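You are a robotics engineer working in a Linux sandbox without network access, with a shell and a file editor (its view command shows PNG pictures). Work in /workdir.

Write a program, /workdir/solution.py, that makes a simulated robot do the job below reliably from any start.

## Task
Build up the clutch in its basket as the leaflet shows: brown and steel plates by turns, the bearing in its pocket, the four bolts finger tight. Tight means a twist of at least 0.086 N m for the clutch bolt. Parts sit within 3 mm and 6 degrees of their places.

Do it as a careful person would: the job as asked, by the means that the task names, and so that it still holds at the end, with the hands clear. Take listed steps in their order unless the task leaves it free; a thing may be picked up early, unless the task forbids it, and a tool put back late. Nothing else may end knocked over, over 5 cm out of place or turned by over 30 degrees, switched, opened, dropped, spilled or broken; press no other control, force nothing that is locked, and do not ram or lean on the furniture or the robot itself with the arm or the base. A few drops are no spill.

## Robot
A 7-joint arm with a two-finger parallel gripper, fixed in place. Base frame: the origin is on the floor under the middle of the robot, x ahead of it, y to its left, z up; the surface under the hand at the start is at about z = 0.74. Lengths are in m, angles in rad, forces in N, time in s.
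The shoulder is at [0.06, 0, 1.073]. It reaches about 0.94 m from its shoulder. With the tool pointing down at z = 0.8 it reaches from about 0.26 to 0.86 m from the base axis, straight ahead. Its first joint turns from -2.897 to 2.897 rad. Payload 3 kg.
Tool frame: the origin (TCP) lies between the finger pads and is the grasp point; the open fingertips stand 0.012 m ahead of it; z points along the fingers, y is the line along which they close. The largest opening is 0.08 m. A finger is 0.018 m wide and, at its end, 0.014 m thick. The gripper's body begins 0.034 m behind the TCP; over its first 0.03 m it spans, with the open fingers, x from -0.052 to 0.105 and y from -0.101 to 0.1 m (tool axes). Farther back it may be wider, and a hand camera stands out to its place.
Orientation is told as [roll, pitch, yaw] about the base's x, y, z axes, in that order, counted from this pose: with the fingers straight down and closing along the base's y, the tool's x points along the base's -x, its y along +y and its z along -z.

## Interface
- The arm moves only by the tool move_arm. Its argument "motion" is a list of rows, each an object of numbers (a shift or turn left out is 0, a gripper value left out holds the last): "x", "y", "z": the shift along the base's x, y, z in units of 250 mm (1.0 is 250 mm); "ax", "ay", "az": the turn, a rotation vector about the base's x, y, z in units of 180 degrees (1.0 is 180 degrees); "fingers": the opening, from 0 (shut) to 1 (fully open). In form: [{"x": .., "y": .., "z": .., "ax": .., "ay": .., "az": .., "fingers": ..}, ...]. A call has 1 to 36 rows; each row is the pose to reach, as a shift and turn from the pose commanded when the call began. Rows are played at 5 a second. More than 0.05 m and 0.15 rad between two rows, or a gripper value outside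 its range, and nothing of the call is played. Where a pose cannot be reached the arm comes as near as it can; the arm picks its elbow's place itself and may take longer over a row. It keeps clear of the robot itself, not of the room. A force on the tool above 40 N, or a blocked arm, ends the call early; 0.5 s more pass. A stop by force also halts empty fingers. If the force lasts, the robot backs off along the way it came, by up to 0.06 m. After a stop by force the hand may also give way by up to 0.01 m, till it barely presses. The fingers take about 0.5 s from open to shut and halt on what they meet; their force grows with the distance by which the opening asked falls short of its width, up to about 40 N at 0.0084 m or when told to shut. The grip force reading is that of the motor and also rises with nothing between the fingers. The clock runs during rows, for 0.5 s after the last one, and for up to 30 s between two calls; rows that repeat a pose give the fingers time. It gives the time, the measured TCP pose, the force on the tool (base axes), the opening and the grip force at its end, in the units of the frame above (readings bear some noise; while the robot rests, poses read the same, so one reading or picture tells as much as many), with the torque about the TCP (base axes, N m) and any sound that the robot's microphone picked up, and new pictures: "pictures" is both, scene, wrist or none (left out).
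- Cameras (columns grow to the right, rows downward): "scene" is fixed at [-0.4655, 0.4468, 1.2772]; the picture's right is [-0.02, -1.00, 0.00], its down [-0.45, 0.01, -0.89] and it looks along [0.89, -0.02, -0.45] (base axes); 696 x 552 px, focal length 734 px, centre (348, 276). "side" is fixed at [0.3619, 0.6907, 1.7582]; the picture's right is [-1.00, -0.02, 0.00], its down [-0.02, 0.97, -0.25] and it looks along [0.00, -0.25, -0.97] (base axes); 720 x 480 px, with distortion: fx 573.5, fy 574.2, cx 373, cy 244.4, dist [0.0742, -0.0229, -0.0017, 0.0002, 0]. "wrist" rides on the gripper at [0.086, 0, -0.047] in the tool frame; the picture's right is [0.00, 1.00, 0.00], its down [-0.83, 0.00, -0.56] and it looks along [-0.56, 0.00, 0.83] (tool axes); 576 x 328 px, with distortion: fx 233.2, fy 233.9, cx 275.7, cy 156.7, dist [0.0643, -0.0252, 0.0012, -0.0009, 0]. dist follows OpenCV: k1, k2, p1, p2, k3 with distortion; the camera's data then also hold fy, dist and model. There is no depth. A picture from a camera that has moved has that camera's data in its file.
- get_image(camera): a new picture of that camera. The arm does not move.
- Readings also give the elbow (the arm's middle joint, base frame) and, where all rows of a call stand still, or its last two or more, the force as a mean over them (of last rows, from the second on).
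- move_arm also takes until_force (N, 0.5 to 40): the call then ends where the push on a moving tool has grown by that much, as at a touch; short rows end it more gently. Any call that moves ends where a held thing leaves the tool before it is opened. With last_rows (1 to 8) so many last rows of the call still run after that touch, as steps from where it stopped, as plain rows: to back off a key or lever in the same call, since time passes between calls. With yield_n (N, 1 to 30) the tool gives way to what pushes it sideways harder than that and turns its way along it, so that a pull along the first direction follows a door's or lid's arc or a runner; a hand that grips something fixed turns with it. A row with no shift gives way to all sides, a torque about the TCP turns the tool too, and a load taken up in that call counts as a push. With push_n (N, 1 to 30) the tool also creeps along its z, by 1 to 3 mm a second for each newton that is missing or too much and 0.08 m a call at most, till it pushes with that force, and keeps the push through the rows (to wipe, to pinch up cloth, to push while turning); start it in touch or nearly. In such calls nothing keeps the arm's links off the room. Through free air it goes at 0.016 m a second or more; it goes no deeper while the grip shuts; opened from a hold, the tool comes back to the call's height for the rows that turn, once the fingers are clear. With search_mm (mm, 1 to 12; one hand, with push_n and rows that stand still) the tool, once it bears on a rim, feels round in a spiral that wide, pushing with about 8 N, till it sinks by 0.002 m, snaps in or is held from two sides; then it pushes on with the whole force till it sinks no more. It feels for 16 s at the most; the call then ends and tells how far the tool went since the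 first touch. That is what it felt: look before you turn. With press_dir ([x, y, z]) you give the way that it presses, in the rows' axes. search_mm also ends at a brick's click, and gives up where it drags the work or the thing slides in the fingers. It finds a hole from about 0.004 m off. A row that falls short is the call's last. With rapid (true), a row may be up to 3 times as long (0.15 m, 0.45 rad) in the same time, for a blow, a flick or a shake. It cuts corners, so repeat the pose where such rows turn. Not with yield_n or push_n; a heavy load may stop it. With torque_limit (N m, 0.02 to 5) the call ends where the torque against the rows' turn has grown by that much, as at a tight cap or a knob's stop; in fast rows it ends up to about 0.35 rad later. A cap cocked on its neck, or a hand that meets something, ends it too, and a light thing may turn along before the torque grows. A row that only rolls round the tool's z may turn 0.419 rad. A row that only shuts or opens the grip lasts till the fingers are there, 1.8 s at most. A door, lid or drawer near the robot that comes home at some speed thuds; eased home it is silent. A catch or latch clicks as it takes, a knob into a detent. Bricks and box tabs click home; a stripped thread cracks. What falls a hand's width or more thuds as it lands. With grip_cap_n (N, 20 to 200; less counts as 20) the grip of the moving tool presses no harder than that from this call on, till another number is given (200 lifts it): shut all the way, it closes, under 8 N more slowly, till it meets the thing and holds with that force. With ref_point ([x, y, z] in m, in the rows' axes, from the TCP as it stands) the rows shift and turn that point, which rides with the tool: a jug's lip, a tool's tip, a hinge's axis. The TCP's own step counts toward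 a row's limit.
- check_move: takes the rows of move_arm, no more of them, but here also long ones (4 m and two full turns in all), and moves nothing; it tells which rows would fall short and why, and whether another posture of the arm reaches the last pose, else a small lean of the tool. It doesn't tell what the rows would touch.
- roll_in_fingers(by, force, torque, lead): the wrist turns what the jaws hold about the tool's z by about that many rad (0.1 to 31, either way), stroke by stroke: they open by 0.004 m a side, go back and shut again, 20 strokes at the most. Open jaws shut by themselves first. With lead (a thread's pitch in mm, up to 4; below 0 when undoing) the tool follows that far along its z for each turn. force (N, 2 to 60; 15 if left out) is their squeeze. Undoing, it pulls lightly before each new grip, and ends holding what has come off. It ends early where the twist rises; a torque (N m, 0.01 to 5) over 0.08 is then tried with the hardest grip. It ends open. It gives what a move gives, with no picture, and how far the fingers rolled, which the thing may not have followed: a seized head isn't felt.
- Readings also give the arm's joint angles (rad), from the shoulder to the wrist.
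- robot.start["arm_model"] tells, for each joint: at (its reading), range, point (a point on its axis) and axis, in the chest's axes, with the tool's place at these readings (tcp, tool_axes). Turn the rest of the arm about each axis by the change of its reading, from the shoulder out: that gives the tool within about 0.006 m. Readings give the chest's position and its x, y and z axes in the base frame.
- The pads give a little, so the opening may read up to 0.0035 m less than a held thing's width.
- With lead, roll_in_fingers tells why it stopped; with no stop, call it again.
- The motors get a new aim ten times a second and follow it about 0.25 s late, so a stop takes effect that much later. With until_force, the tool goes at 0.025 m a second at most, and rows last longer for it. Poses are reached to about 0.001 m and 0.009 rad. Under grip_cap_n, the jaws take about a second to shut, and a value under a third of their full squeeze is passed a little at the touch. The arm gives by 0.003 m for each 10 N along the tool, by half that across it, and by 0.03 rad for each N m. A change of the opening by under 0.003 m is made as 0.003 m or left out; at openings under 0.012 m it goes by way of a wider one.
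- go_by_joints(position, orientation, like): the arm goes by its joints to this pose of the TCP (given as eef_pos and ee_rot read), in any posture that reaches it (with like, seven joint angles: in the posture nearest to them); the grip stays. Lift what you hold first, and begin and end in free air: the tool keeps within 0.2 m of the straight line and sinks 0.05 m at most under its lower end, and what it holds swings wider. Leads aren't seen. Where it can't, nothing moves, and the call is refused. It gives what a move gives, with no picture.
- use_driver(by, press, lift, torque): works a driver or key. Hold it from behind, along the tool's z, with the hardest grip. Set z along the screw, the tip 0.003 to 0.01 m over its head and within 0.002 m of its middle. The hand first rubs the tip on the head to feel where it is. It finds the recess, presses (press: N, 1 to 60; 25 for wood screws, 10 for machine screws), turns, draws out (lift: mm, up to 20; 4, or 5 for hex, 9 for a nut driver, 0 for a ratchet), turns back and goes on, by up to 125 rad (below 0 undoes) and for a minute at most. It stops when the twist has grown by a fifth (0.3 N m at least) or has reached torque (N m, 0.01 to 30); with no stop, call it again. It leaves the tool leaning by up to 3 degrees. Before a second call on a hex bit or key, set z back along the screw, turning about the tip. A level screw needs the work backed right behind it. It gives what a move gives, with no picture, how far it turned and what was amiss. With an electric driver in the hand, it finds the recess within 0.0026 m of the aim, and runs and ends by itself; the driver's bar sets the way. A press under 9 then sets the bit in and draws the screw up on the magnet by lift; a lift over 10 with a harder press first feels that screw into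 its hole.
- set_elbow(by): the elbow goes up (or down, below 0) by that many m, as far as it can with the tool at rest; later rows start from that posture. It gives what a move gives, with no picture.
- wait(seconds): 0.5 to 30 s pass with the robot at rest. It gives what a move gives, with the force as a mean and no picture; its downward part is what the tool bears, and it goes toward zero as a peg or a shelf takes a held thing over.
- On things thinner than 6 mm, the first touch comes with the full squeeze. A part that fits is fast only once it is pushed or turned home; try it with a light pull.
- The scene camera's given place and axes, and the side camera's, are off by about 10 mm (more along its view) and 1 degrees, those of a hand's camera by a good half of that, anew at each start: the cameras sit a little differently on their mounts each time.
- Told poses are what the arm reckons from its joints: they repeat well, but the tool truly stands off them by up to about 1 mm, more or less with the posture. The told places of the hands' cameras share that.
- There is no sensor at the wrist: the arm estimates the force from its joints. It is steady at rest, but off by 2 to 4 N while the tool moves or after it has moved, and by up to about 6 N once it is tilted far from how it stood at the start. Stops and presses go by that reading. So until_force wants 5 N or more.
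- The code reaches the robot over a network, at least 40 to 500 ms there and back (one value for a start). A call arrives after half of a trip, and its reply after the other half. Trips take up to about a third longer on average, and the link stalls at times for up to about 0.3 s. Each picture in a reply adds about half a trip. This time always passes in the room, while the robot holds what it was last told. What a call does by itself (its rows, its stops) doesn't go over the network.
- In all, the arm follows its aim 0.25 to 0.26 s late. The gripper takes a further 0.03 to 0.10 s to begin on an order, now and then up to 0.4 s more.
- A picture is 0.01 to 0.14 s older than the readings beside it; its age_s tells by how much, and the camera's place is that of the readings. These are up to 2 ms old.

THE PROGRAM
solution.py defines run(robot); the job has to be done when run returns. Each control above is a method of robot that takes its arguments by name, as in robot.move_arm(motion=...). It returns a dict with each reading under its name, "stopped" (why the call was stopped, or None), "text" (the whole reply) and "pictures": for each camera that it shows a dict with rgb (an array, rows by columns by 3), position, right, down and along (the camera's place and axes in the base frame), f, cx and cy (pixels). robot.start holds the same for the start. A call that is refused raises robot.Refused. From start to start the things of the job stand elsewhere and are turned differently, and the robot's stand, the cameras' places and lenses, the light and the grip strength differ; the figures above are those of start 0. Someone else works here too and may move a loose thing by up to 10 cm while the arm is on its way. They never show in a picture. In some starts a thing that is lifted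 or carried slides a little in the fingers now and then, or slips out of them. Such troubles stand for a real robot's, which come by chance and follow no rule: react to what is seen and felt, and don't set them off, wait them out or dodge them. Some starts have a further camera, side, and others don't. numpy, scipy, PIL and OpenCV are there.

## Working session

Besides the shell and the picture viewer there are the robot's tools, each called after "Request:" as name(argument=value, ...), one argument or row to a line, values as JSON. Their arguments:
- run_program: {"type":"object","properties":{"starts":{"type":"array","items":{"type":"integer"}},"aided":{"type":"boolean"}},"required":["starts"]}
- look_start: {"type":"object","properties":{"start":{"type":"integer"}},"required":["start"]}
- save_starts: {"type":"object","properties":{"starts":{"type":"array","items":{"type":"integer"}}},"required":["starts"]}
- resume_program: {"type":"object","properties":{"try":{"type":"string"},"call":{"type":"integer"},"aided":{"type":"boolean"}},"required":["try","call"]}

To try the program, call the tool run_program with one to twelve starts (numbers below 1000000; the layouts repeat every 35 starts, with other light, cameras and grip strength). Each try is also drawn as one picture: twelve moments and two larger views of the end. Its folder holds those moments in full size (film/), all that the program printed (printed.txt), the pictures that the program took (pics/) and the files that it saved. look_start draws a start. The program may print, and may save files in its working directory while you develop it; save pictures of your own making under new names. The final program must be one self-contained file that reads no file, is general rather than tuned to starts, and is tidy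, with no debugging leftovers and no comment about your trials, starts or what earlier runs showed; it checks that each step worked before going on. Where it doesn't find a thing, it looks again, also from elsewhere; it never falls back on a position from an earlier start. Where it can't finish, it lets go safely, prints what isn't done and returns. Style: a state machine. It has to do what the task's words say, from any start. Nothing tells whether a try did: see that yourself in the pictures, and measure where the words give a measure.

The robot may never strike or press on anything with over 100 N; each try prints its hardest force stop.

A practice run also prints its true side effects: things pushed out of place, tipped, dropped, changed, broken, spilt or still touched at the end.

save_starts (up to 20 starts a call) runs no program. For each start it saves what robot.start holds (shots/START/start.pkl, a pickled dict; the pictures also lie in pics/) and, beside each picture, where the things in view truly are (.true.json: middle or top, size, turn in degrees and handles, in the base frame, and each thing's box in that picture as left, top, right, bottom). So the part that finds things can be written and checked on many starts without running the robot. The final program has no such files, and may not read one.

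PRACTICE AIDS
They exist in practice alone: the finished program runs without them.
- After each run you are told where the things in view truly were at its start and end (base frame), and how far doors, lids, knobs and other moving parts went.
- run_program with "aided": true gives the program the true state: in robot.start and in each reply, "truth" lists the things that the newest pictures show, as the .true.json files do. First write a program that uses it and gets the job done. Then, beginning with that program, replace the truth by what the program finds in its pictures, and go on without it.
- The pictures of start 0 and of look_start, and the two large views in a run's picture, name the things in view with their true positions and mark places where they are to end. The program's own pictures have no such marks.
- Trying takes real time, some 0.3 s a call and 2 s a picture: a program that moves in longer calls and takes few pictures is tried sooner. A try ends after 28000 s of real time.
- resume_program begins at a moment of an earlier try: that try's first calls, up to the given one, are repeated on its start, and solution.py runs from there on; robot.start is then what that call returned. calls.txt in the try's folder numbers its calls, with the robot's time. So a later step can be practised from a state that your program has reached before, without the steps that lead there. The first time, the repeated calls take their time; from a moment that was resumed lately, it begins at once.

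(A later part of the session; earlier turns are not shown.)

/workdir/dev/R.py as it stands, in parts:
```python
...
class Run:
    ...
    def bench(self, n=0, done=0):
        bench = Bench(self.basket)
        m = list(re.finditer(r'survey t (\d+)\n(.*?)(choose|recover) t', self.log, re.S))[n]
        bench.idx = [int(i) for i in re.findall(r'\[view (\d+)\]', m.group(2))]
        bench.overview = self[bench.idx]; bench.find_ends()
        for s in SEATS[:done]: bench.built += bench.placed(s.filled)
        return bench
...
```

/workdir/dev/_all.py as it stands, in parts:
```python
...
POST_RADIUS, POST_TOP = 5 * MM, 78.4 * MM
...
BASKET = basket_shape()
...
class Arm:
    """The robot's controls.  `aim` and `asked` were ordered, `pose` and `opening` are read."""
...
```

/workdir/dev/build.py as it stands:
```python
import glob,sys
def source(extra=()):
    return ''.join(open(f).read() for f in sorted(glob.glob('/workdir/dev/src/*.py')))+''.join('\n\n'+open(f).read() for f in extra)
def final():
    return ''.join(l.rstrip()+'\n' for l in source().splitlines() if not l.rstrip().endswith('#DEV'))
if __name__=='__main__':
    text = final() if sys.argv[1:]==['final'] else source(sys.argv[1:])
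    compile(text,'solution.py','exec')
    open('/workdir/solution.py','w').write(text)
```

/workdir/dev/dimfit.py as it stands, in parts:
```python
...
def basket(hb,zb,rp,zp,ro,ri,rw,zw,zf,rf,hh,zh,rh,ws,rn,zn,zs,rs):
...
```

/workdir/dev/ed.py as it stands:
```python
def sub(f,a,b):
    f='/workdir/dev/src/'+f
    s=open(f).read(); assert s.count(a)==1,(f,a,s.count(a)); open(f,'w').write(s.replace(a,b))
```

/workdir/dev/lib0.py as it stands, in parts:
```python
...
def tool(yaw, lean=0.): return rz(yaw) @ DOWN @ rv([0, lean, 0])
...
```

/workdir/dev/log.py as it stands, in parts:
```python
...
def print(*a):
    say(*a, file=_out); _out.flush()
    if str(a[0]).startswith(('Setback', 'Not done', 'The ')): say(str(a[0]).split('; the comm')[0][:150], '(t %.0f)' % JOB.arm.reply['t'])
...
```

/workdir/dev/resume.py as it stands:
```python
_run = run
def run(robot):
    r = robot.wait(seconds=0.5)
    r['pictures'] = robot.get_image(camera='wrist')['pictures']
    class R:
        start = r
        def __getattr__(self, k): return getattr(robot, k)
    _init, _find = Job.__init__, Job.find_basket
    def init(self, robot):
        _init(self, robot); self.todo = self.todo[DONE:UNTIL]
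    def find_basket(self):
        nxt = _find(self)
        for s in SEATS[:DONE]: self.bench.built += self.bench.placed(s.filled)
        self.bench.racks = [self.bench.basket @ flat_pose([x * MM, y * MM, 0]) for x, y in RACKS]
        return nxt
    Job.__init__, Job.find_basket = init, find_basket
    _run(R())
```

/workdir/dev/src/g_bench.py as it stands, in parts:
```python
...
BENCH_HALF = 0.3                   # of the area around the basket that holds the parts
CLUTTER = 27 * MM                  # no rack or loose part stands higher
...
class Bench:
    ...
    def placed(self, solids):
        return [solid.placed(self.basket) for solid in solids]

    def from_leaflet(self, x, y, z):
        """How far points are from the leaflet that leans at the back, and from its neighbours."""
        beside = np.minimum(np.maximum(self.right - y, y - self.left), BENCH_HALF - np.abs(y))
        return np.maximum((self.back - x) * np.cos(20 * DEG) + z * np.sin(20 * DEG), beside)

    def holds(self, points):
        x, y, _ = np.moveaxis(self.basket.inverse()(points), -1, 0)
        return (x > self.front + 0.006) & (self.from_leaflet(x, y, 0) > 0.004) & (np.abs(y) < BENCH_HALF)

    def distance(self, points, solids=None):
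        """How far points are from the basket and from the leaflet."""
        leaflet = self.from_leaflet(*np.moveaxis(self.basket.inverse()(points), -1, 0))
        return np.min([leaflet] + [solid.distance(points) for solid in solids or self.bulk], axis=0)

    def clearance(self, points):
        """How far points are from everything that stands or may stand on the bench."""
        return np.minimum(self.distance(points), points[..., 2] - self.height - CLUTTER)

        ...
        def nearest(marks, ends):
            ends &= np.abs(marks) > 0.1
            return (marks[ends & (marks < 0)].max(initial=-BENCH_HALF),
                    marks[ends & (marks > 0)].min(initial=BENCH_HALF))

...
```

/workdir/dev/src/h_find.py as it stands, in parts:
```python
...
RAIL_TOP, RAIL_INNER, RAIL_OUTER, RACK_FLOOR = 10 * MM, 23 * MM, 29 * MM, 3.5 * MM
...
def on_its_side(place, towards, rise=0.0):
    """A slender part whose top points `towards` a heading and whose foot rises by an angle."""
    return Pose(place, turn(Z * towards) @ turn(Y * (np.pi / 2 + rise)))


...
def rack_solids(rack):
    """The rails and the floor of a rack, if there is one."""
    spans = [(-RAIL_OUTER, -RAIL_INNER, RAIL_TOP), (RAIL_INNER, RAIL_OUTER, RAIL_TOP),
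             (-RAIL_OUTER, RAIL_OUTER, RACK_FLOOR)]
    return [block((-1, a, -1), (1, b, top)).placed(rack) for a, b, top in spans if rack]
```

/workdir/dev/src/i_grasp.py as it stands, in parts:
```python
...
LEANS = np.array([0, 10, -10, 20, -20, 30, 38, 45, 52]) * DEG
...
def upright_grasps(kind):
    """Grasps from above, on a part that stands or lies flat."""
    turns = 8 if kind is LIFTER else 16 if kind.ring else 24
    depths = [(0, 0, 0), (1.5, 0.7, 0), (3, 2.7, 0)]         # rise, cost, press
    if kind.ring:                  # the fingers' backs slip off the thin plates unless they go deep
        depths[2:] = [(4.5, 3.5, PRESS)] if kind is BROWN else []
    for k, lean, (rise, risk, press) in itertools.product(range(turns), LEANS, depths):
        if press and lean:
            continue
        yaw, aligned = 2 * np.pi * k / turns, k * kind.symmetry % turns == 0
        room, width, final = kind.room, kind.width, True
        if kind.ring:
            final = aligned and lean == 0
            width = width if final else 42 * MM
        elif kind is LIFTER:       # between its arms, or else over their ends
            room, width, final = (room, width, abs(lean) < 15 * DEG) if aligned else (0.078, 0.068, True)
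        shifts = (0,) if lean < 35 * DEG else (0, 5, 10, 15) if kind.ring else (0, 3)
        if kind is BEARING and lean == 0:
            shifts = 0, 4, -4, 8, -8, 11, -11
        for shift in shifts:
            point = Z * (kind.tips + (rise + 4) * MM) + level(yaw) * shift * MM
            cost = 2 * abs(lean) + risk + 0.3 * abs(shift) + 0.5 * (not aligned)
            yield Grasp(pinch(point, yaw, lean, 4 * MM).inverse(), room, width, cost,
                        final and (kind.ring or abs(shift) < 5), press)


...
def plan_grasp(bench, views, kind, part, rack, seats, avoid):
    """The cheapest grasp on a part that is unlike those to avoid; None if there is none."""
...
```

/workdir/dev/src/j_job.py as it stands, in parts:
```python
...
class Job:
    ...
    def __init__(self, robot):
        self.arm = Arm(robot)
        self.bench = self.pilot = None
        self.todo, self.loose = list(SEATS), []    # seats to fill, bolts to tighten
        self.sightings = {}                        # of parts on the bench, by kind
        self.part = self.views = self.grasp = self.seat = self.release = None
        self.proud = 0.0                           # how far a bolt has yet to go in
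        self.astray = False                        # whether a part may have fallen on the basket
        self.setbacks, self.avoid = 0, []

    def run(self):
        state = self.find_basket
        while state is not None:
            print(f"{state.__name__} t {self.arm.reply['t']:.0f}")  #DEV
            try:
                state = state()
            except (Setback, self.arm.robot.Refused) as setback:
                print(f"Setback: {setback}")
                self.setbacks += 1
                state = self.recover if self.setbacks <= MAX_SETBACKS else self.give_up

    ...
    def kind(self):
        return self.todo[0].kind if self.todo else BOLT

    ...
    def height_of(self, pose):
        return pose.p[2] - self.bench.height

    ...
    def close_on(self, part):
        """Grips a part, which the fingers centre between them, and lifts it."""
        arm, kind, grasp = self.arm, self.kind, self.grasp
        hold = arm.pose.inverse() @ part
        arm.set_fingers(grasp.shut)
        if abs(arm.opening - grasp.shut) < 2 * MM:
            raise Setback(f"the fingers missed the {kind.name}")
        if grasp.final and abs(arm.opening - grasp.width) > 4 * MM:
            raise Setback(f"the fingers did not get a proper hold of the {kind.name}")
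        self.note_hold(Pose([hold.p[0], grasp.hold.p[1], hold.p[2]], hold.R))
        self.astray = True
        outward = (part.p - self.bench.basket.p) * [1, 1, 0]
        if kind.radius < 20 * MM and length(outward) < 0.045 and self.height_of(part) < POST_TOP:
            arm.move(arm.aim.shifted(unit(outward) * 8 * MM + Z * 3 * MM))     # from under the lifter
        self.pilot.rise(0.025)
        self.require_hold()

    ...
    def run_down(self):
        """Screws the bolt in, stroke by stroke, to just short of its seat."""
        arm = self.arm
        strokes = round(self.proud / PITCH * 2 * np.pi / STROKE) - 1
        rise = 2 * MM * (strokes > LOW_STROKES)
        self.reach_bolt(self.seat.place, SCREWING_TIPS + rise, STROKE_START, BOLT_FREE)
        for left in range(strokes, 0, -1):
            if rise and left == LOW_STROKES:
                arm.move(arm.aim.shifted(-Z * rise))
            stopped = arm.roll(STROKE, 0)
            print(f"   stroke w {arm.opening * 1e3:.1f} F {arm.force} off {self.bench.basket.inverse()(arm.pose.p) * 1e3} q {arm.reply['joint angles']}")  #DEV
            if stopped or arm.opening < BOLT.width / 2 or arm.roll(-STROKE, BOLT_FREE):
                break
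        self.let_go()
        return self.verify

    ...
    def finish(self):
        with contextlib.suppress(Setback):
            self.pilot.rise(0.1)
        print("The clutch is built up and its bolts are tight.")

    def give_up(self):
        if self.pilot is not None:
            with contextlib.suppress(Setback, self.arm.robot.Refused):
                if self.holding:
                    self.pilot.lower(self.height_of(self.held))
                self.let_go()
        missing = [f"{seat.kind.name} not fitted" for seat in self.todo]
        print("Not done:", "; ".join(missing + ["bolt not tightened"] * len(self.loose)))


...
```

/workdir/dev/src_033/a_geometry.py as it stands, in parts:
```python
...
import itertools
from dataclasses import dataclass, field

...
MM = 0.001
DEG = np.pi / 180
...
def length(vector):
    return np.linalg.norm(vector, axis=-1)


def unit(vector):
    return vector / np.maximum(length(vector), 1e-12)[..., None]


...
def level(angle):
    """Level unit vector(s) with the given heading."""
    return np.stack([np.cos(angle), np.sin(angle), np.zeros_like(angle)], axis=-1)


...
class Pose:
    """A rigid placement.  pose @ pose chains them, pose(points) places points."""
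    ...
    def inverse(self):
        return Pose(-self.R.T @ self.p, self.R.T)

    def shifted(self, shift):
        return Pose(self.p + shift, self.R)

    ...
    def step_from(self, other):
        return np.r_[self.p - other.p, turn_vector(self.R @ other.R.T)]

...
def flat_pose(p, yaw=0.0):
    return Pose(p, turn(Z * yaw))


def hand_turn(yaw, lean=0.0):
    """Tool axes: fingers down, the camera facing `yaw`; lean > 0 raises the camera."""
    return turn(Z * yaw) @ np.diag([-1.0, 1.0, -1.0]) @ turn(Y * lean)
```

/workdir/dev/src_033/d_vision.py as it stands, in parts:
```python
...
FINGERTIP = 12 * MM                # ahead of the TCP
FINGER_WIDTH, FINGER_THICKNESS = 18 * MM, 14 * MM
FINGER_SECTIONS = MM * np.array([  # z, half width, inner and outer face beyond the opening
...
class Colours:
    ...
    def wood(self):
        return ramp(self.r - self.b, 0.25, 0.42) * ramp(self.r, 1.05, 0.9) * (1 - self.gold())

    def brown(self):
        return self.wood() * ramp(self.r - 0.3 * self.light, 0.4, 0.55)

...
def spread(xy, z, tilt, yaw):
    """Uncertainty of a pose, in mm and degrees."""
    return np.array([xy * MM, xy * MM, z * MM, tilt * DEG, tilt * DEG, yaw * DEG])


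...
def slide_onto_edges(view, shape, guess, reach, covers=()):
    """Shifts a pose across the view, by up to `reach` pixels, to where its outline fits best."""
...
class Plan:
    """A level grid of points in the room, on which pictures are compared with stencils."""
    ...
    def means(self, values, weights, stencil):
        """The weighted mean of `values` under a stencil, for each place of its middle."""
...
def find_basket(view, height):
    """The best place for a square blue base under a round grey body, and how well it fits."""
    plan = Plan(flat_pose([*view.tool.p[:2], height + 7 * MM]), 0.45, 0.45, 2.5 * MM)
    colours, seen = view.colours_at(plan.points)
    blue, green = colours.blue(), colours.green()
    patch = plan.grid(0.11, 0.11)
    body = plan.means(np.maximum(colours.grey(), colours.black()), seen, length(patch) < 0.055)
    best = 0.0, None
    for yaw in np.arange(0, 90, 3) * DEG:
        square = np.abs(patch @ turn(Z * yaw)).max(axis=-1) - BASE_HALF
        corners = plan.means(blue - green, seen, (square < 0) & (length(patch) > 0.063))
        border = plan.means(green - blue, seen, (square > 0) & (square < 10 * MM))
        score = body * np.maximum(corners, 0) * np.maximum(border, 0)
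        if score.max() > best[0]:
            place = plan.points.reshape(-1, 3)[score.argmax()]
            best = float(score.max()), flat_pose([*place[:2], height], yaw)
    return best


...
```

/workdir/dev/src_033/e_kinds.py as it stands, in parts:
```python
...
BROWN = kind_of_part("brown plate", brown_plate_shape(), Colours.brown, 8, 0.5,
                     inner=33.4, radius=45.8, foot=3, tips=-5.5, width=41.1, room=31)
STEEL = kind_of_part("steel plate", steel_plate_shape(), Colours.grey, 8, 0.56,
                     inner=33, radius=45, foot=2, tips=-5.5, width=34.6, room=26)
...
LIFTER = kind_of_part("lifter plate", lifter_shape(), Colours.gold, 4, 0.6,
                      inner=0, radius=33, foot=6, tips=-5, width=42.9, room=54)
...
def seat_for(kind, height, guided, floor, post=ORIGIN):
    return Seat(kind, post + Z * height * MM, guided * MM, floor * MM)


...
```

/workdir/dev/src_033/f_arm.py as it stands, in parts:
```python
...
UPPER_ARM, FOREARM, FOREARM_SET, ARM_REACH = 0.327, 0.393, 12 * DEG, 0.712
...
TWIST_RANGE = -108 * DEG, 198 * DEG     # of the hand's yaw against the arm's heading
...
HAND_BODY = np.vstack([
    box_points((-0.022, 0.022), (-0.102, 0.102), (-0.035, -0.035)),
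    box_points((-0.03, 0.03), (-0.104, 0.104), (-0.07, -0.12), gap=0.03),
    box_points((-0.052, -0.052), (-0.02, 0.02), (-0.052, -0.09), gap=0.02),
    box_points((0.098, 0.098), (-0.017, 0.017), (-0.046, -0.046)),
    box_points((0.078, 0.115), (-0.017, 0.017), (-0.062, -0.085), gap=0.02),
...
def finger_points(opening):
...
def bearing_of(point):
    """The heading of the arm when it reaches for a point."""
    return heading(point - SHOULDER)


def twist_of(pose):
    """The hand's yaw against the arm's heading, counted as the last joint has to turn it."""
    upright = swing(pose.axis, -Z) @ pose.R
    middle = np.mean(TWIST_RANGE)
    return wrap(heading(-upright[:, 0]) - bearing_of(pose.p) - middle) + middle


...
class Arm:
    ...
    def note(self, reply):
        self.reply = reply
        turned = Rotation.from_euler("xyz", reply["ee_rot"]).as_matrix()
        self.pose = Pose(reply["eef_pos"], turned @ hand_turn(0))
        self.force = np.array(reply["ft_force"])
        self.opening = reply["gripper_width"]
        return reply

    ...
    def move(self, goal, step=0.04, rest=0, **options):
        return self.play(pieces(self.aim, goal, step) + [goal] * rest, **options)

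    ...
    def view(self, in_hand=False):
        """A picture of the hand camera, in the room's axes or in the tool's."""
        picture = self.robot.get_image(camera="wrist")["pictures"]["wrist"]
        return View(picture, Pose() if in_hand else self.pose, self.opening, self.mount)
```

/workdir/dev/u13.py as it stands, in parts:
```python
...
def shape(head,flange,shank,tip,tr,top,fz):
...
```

```bash
cd /workdir/dev; for f in src/*.py; do awk -v f=$f 'length>100 && !/#DEV$/ {print f": "NR": "$0}' $f; done; cat ed.py; cat > unused.py <<'EOF'
import ast,re,build
s=build.final(); t=ast.parse(s)
names=set()
for n in ast.walk(t):
    if isinstance(n,(ast.FunctionDef,ast.ClassDef)): names.add(n.name)
    elif isinstance(n,ast.Name) and isinstance(n.ctx,ast.Store): names.add(n.id)
    elif isinstance(n,ast.Attribute) and isinstance(n.ctx,ast.Store): names.add(n.attr)
    elif isinstance(n,ast.arg): names.add(n.arg)
    elif isinstance(n,ast.alias): names.add(n.asname or n.name)
loads=set()
for n in ast.walk(t):
    if isinstance(n,ast.Name) and isinstance(n.ctx,ast.Load): loads.add(n.id)
    elif isinstance(n,ast.Attribute) and isinstance(n.ctx,ast.Load): loads.add(n.attr)
print(sorted(names-loads))
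# per function unused locals / args
for f in ast.walk(t):
    if isinstance(f,ast.FunctionDef):
        st={n.id for n in ast.walk(f) if isinstance(n,ast.Name) and isinstance(n.ctx,ast.Store)}|{a.arg for a in f.args.args}
        ld={n.id for n in ast.walk(f) if isinstance(n,ast.Name) and isinstance(n.ctx,ast.Load)}
        u=st-ld-{'_','self'}
        if u: print(f.name,u)
EOF
python3 unused.py
```

```text
src/e_kinds.py: 89:     *(seat_for(STEEL if k % 2 else BROWN, 29.6 + 2.5 * k - 0.5 * (k % 2), 52, 43) for k in range(7)),
src/f_arm.py: 60:     if not (0.22 + 3 * spare < span < ARM_REACH - spare and TWIST_RANGE[0] < twist_of(pose) < TWIST_RANGE[1]):
src/g_bench.py: 36:         return (x > self.front + 0.006) & (self.from_leaflet(x, y, 0) > 0.004) & (np.abs(y) < BENCH_HALF)
src/g_bench.py: 71:         self.right, self.left = nearest(y, bare[behind].mean(axis=0) > 0.6) + np.array([-0.015, 0.015])
src/g_bench.py: 89:             clear = self.bench.clearance(pose(points) + lifts[:, None, None] * Z).min(axis=1) > 0.008
src/g_bench.py: 226:         guesses = [slide_onto_edges(view, BASKET, basket.shifted(view.camera.axis * depth * MM), reach)
src/h_find.py: 13:         plan = Plan(Pose([*centre[:2], bench.height + height], bench.basket.R), half, half, 1.5 * MM)
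src/h_find.py: 23:             total += trust * (plan.means(likeness, seen, face) - plan.means(likeness, seen, border)) \
src/h_find.py: 63:         on_edge = [on_its_side(ground + Z * kind.radius + level(h) * 5 * MM, h) for h in headings[:6]]
src/h_find.py: 95:     return best if best.quality > kind.quality and bench.holds(best.pose.p) & bench.holds(behind) else None
src/h_find.py: 142:         score = fft.irfftn(spectrum * fft.rfftn(stencil), size)[tuple(map(slice, free.shape))] * free
src/h_find.py: 176:     return other if same.quality < 0.95 * kind.quality and other.quality > same.quality + 0.15 else same
src/h_find.py: 210:         behind_plate = np.abs(length(points - ray * points[..., 2:] / ray[..., 2:]) - 0.0395) < 0.0075
src/h_find.py: 213:         evidence += (colours.wood() - colours.brown() - 2 * bare) * (seen & ~behind_plate) / len(views)
src/h_find.py: 221:             best = score.max(), flat_pose(plan.points.reshape(-1, 3)[score.argmax()] - Z * RAIL_TOP, yaw)
src/h_find.py: 229:     return next((rack for rack in bench.racks if all(np.abs(rack.inverse()(part.p)) < within)), None)
src/i_grasp.py: 53:             room, width, final = (room, width, abs(lean) < 15 * DEG) if aligned else (0.078, 0.068, True)
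src/i_grasp.py: 68:     ways = [(lean, kind.tips, 0.6 + 2 * abs(lean), 0) for lean in LEANS]     # lean, tips, cost, press
src/i_grasp.py: 171:             gap = min(bench.distance(placed, solids).min(), placed[:, 2].min() - bench.height - 0.022)
src/i_grasp.py: 195:             tried = sum(length(tool.step_from(other) / spread(10, 10, 15, 15)) < 1 for other in avoid)
src/i_grasp.py: 240:         lowest = min(pose(kind.shape.points)[:, 2].min(), hand(HAND_BODY)[:, 2].min() - CLUTTER - 3 * MM)
src/i_grasp.py: 268:     fingers = grasp.hold.inverse()(np.vstack([finger_points(grasp.room), finger_points(grasp.width)]))
src/i_grasp.py: 277:                 if min(rail.distance(pose(fingers)).min() for rail in rack_solids(rack)) > -0.5 * MM:
src/i_grasp.py: 291:             hands.append(Pose(pose.p + level(bearing_of(pose.p)) * 0.02, hand_turn(bearing_of(pose.p))))
src/j_job.py: 136:             self.grasp = plan_grasp(self.bench, self.views, kind, self.part, rack, self.seats, self.avoid)
src/j_job.py: 181:             arm.move(arm.aim.shifted(unit(outward) * 8 * MM + Z * 3 * MM))     # from under the lifter
def sub(f,a,b):
    f='/workdir/dev/src/'+f
    s=open(f).read(); assert s.count(a)==1,(f,a,s.count(a)); open(f,'w').write(s.replace(a,b))
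['FINGER_THICKNESS', '_', '__call__', '__init__', '__matmul__', 'field', 'force']
```

```bash
cd /workdir/dev; cp -r src src_037; cat > x11.py <<'EOF'
from ed import sub
sub('a_geometry.py','from dataclasses import dataclass, field','from dataclasses import dataclass')
sub('d_vision.py','FINGER_WIDTH, FINGER_THICKNESS = 18 * MM, 14 * MM','FINGER_WIDTH = 18 * MM')
sub('f_arm.py','        self.force = np.array(reply["ft_force"])\n','')
sub('j_job.py',"F {arm.force} off","F {arm.reply['ft_force']} off")
sub('e_kinds.py','''    *(seat_for(STEEL if k % 2 else BROWN, 29.6 + 2.5 * k - 0.5 * (k % 2), 52, 43) for k in range(7)),
''','''    *(seat_for(STEEL if k % 2 else BROWN, 29.6 + 2.5 * k - 0.5 * (k % 2), 52, 43)
      for k in range(7)),
''')
sub('f_arm.py','''    if not (0.22 + 3 * spare < span < ARM_REACH - spare and TWIST_RANGE[0] < twist_of(pose) < TWIST_RANGE[1]):
''','''    if not (0.22 + 3 * spare < span < ARM_REACH - spare
            and TWIST_RANGE[0] < twist_of(pose) < TWIST_RANGE[1]):
''')
sub('g_bench.py','''        return (x > self.front + 0.006) & (self.from_leaflet(x, y, 0) > 0.004) & (np.abs(y) < BENCH_HALF)
''','''        within = (x > self.front + 0.006) & (np.abs(y) < BENCH_HALF)
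        return within & (self.from_leaflet(x, y, 0) > 0.004)
''')
sub('g_bench.py','''        self.right, self.left = nearest(y, bare[behind].mean(axis=0) > 0.6) + np.array([-0.015, 0.015])
''','''        right, left = nearest(y, bare[behind].mean(axis=0) > 0.6)
        self.right, self.left = right - 0.015, left + 0.015
''')
sub('g_bench.py','''            clear = self.bench.clearance(pose(points) + lifts[:, None, None] * Z).min(axis=1) > 0.008
''','''            raised = pose(points) + lifts[:, None, None] * Z
            clear = self.bench.clearance(raised).min(axis=1) > 0.008
''')
sub('g_bench.py','''        guesses = [slide_onto_edges(view, BASKET, basket.shifted(view.camera.axis * depth * MM), reach)
                   for depth in depths]
''','''        guesses = [basket.shifted(view.camera.axis * depth * MM) for depth in depths]
        guesses = [slide_onto_edges(view, BASKET, guess, reach) for guess in guesses]
''')
sub('h_find.py','''        plan = Plan(Pose([*centre[:2], bench.height + height], bench.basket.R), half, half, 1.5 * MM)
''','''        frame = Pose([*centre[:2], bench.height + height], bench.basket.R)
        plan = Plan(frame, half, half, 1.5 * MM)
''')
sub('h_find.py','''            total += trust * (plan.means(likeness, seen, face) - plan.means(likeness, seen, border)) \\
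                * plan.means(0.3 + 0.7 * ground, seen, border)
''','''            contrast = plan.means(likeness, seen, face) - plan.means(likeness, seen, border)
            total += trust * contrast * plan.means(0.3 + 0.7 * ground, seen, border)
''')
sub('h_find.py','''        on_edge = [on_its_side(ground + Z * kind.radius + level(h) * 5 * MM, h) for h in headings[:6]]
''','''        middle = ground + Z * kind.radius
        on_edge = [on_its_side(middle + level(h) * 5 * MM, h) for h in headings[:6]]
''')
sub('h_find.py','''    return best if best.quality > kind.quality and bench.holds(best.pose.p) & bench.holds(behind) else None
''','''    on_bench = bench.holds(best.pose.p) and bench.holds(behind)
    return best if on_bench and best.quality > kind.quality else None
''')
sub('h_find.py','''        score = fft.irfftn(spectrum * fft.rfftn(stencil), size)[tuple(map(slice, free.shape))] * free
''','''        score = fft.irfftn(spectrum * fft.rfftn(stencil), size)
        score = score[tuple(map(slice, free.shape))] * free
''')
sub('h_find.py','''    return other if same.quality < 0.95 * kind.quality and other.quality > same.quality + 0.15 else same
''','''    has_slid = same.quality < 0.95 * kind.quality and other.quality > same.quality + 0.15
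    return other if has_slid else same
''')
sub('h_find.py','''        behind_plate = np.abs(length(points - ray * points[..., 2:] / ray[..., 2:]) - 0.0395) < 0.0075
''','''        radii = length(points - ray * points[..., 2:] / ray[..., 2:])     # where rays pass the plate
''')
sub('h_find.py','''        evidence += (colours.wood() - colours.brown() - 2 * bare) * (seen & ~behind_plate) / len(views)
''','''        seen &= np.abs(radii - 0.0395) >= 0.0075
        evidence += (colours.wood() - colours.brown() - 2 * bare) * seen / len(views)
''')
sub('h_find.py','''            best = score.max(), flat_pose(plan.points.reshape(-1, 3)[score.argmax()] - Z * RAIL_TOP, yaw)
''','''            place = plan.points.reshape(-1, 3)[score.argmax()]
            best = score.max(), flat_pose(place - Z * RAIL_TOP, yaw)
''')
sub('h_find.py','''    return next((rack for rack in bench.racks if all(np.abs(rack.inverse()(part.p)) < within)), None)
''','''    racks = (rack for rack in bench.racks if all(np.abs(rack.inverse()(part.p)) < within))
    return next(racks, None)
''')
sub('i_grasp.py','''        elif kind is LIFTER:       # between its arms, or else over their ends
            room, width, final = (room, width, abs(lean) < 15 * DEG) if aligned else (0.078, 0.068, True)
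''','''        elif kind is LIFTER and aligned:       # between its arms
            final = abs(lean) < 15 * DEG
        elif kind is LIFTER:                   # over their ends
            room, width = 78 * MM, 68 * MM
''')
sub('i_grasp.py','''    ways = [(lean, kind.tips, 0.6 + 2 * abs(lean), 0) for lean in LEANS]     # lean, tips, cost, press
''','''    ways = [(lean, kind.tips, 0.6 + 2 * abs(lean), 0) for lean in LEANS]   # lean, tips, cost, press
''')
sub('i_grasp.py','''            gap = min(bench.distance(placed, solids).min(), placed[:, 2].min() - bench.height - 0.022)
            if gap > margin:
''','''            headroom = placed[:, 2].min() - bench.height - 0.022
            if min(bench.distance(placed, solids).min(), headroom) > margin:
''')
sub('i_grasp.py','''            tried = sum(length(tool.step_from(other) / spread(10, 10, 15, 15)) < 1 for other in avoid)
''','''            tried = sum(length(tool.step_from(old) / spread(10, 10, 15, 15)) < 1 for old in avoid)
''')
sub('i_grasp.py','''        lowest = min(pose(kind.shape.points)[:, 2].min(), hand(HAND_BODY)[:, 2].min() - CLUTTER - 3 * MM)
''','''        lowest = min(pose(kind.shape.points)[:, 2].min(),
                     hand(HAND_BODY)[:, 2].min() - CLUTTER - 3 * MM)
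''')
sub('i_grasp.py','''    fingers = grasp.hold.inverse()(np.vstack([finger_points(grasp.room), finger_points(grasp.width)]))
''','''    fingers = grasp.hold.inverse()(np.r_[finger_points(grasp.room), finger_points(grasp.width)])
''')
sub('i_grasp.py','''                if min(rail.distance(pose(fingers)).min() for rail in rack_solids(rack)) > -0.5 * MM:
''','''                gaps = [rail.distance(pose(fingers)) for rail in rack_solids(rack)]
                if np.min(gaps) > -0.5 * MM:
''')
sub('i_grasp.py','''            hands.append(Pose(pose.p + level(bearing_of(pose.p)) * 0.02, hand_turn(bearing_of(pose.p))))
''','''            bearing = bearing_of(pose.p)
            hands.append(Pose(pose.p + level(bearing) * 0.02, hand_turn(bearing)))
''')
sub('j_job.py','''            self.grasp = plan_grasp(self.bench, self.views, kind, self.part, rack, self.seats, self.avoid)
''','''            self.grasp = plan_grasp(self.bench, self.views, kind, self.part, rack, self.seats,
                                    self.avoid)
''')
sub('j_job.py','''        if kind.radius < 20 * MM and length(outward) < 0.045 and self.height_of(part) < POST_TOP:
            arm.move(arm.aim.shifted(unit(outward) * 8 * MM + Z * 3 * MM))     # from under the lifter
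''','''        under_lifter = length(outward) < 0.045 and self.height_of(part) < POST_TOP
        if kind.radius < 20 * MM and under_lifter:
            arm.move(arm.aim.shifted(unit(outward) * 8 * MM + Z * 3 * MM))
''')
sub('j_job.py','''            except (Setback, self.arm.robot.Refused) as setback:
                print(f"Setback: {setback}")
''','''            except (Setback, self.arm.robot.Refused, ValueError) as setback:     # a fit may break down
                print(f"Setback: {setback}")
                if isinstance(setback, ValueError): import traceback; print(traceback.format_exc())  #DEV
''')
EOF
python3 x11.py; for f in src/*.py; do awk -v f=$f 'length>100 && !/#DEV$/ {print f": "NR": "$0}' $f; done; python3 unused.py; python3 -c "
import numpy as np; print(np.__version__, issubclass(np.linalg.LinAlgError, ValueError))"; grep -n "FINGER_THICKNESS\|\.force\b" src/*.py log.py drop.py resume.py
```

```text
src/h_find.py: 215:         radii = length(points - ray * points[..., 2:] / ray[..., 2:])     # where rays pass the plate
src/j_job.py: 36:             except (Setback, self.arm.robot.Refused, ValueError) as setback:     # a fit may break down
['_', '__call__', '__init__', '__matmul__']
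2.3.5 True
```

```bash
cd /workdir/dev; cat > x12.py <<'EOF'
from ed import sub
sub('h_find.py','''        radii = length(points - ray * points[..., 2:] / ray[..., 2:])     # where rays pass the plate
''','''        radii = length(points - ray * points[..., 2:] / ray[..., 2:])    # in the plate's plane
''')
sub('j_job.py','''            except (Setback, self.arm.robot.Refused, ValueError) as setback:     # a fit may break down
''','''            except self.troubles as setback:
''')
sub('j_job.py','''        self.arm = Arm(robot)
        self.bench = self.pilot = None
''','''        self.arm = Arm(robot)
        self.troubles = Setback, robot.Refused, ValueError     # the last from a fit that fails
        self.bench = self.pilot = None
''')
sub('j_job.py','''            with contextlib.suppress(Setback, self.arm.robot.Refused):
''','''            with contextlib.suppress(*self.troubles):
''')
sub('j_job.py','''        with contextlib.suppress(Setback):
''','''        with contextlib.suppress(*self.troubles):
''')
EOF
python3 x12.py; python3 build.py log.py
```

```text
(no output)
```

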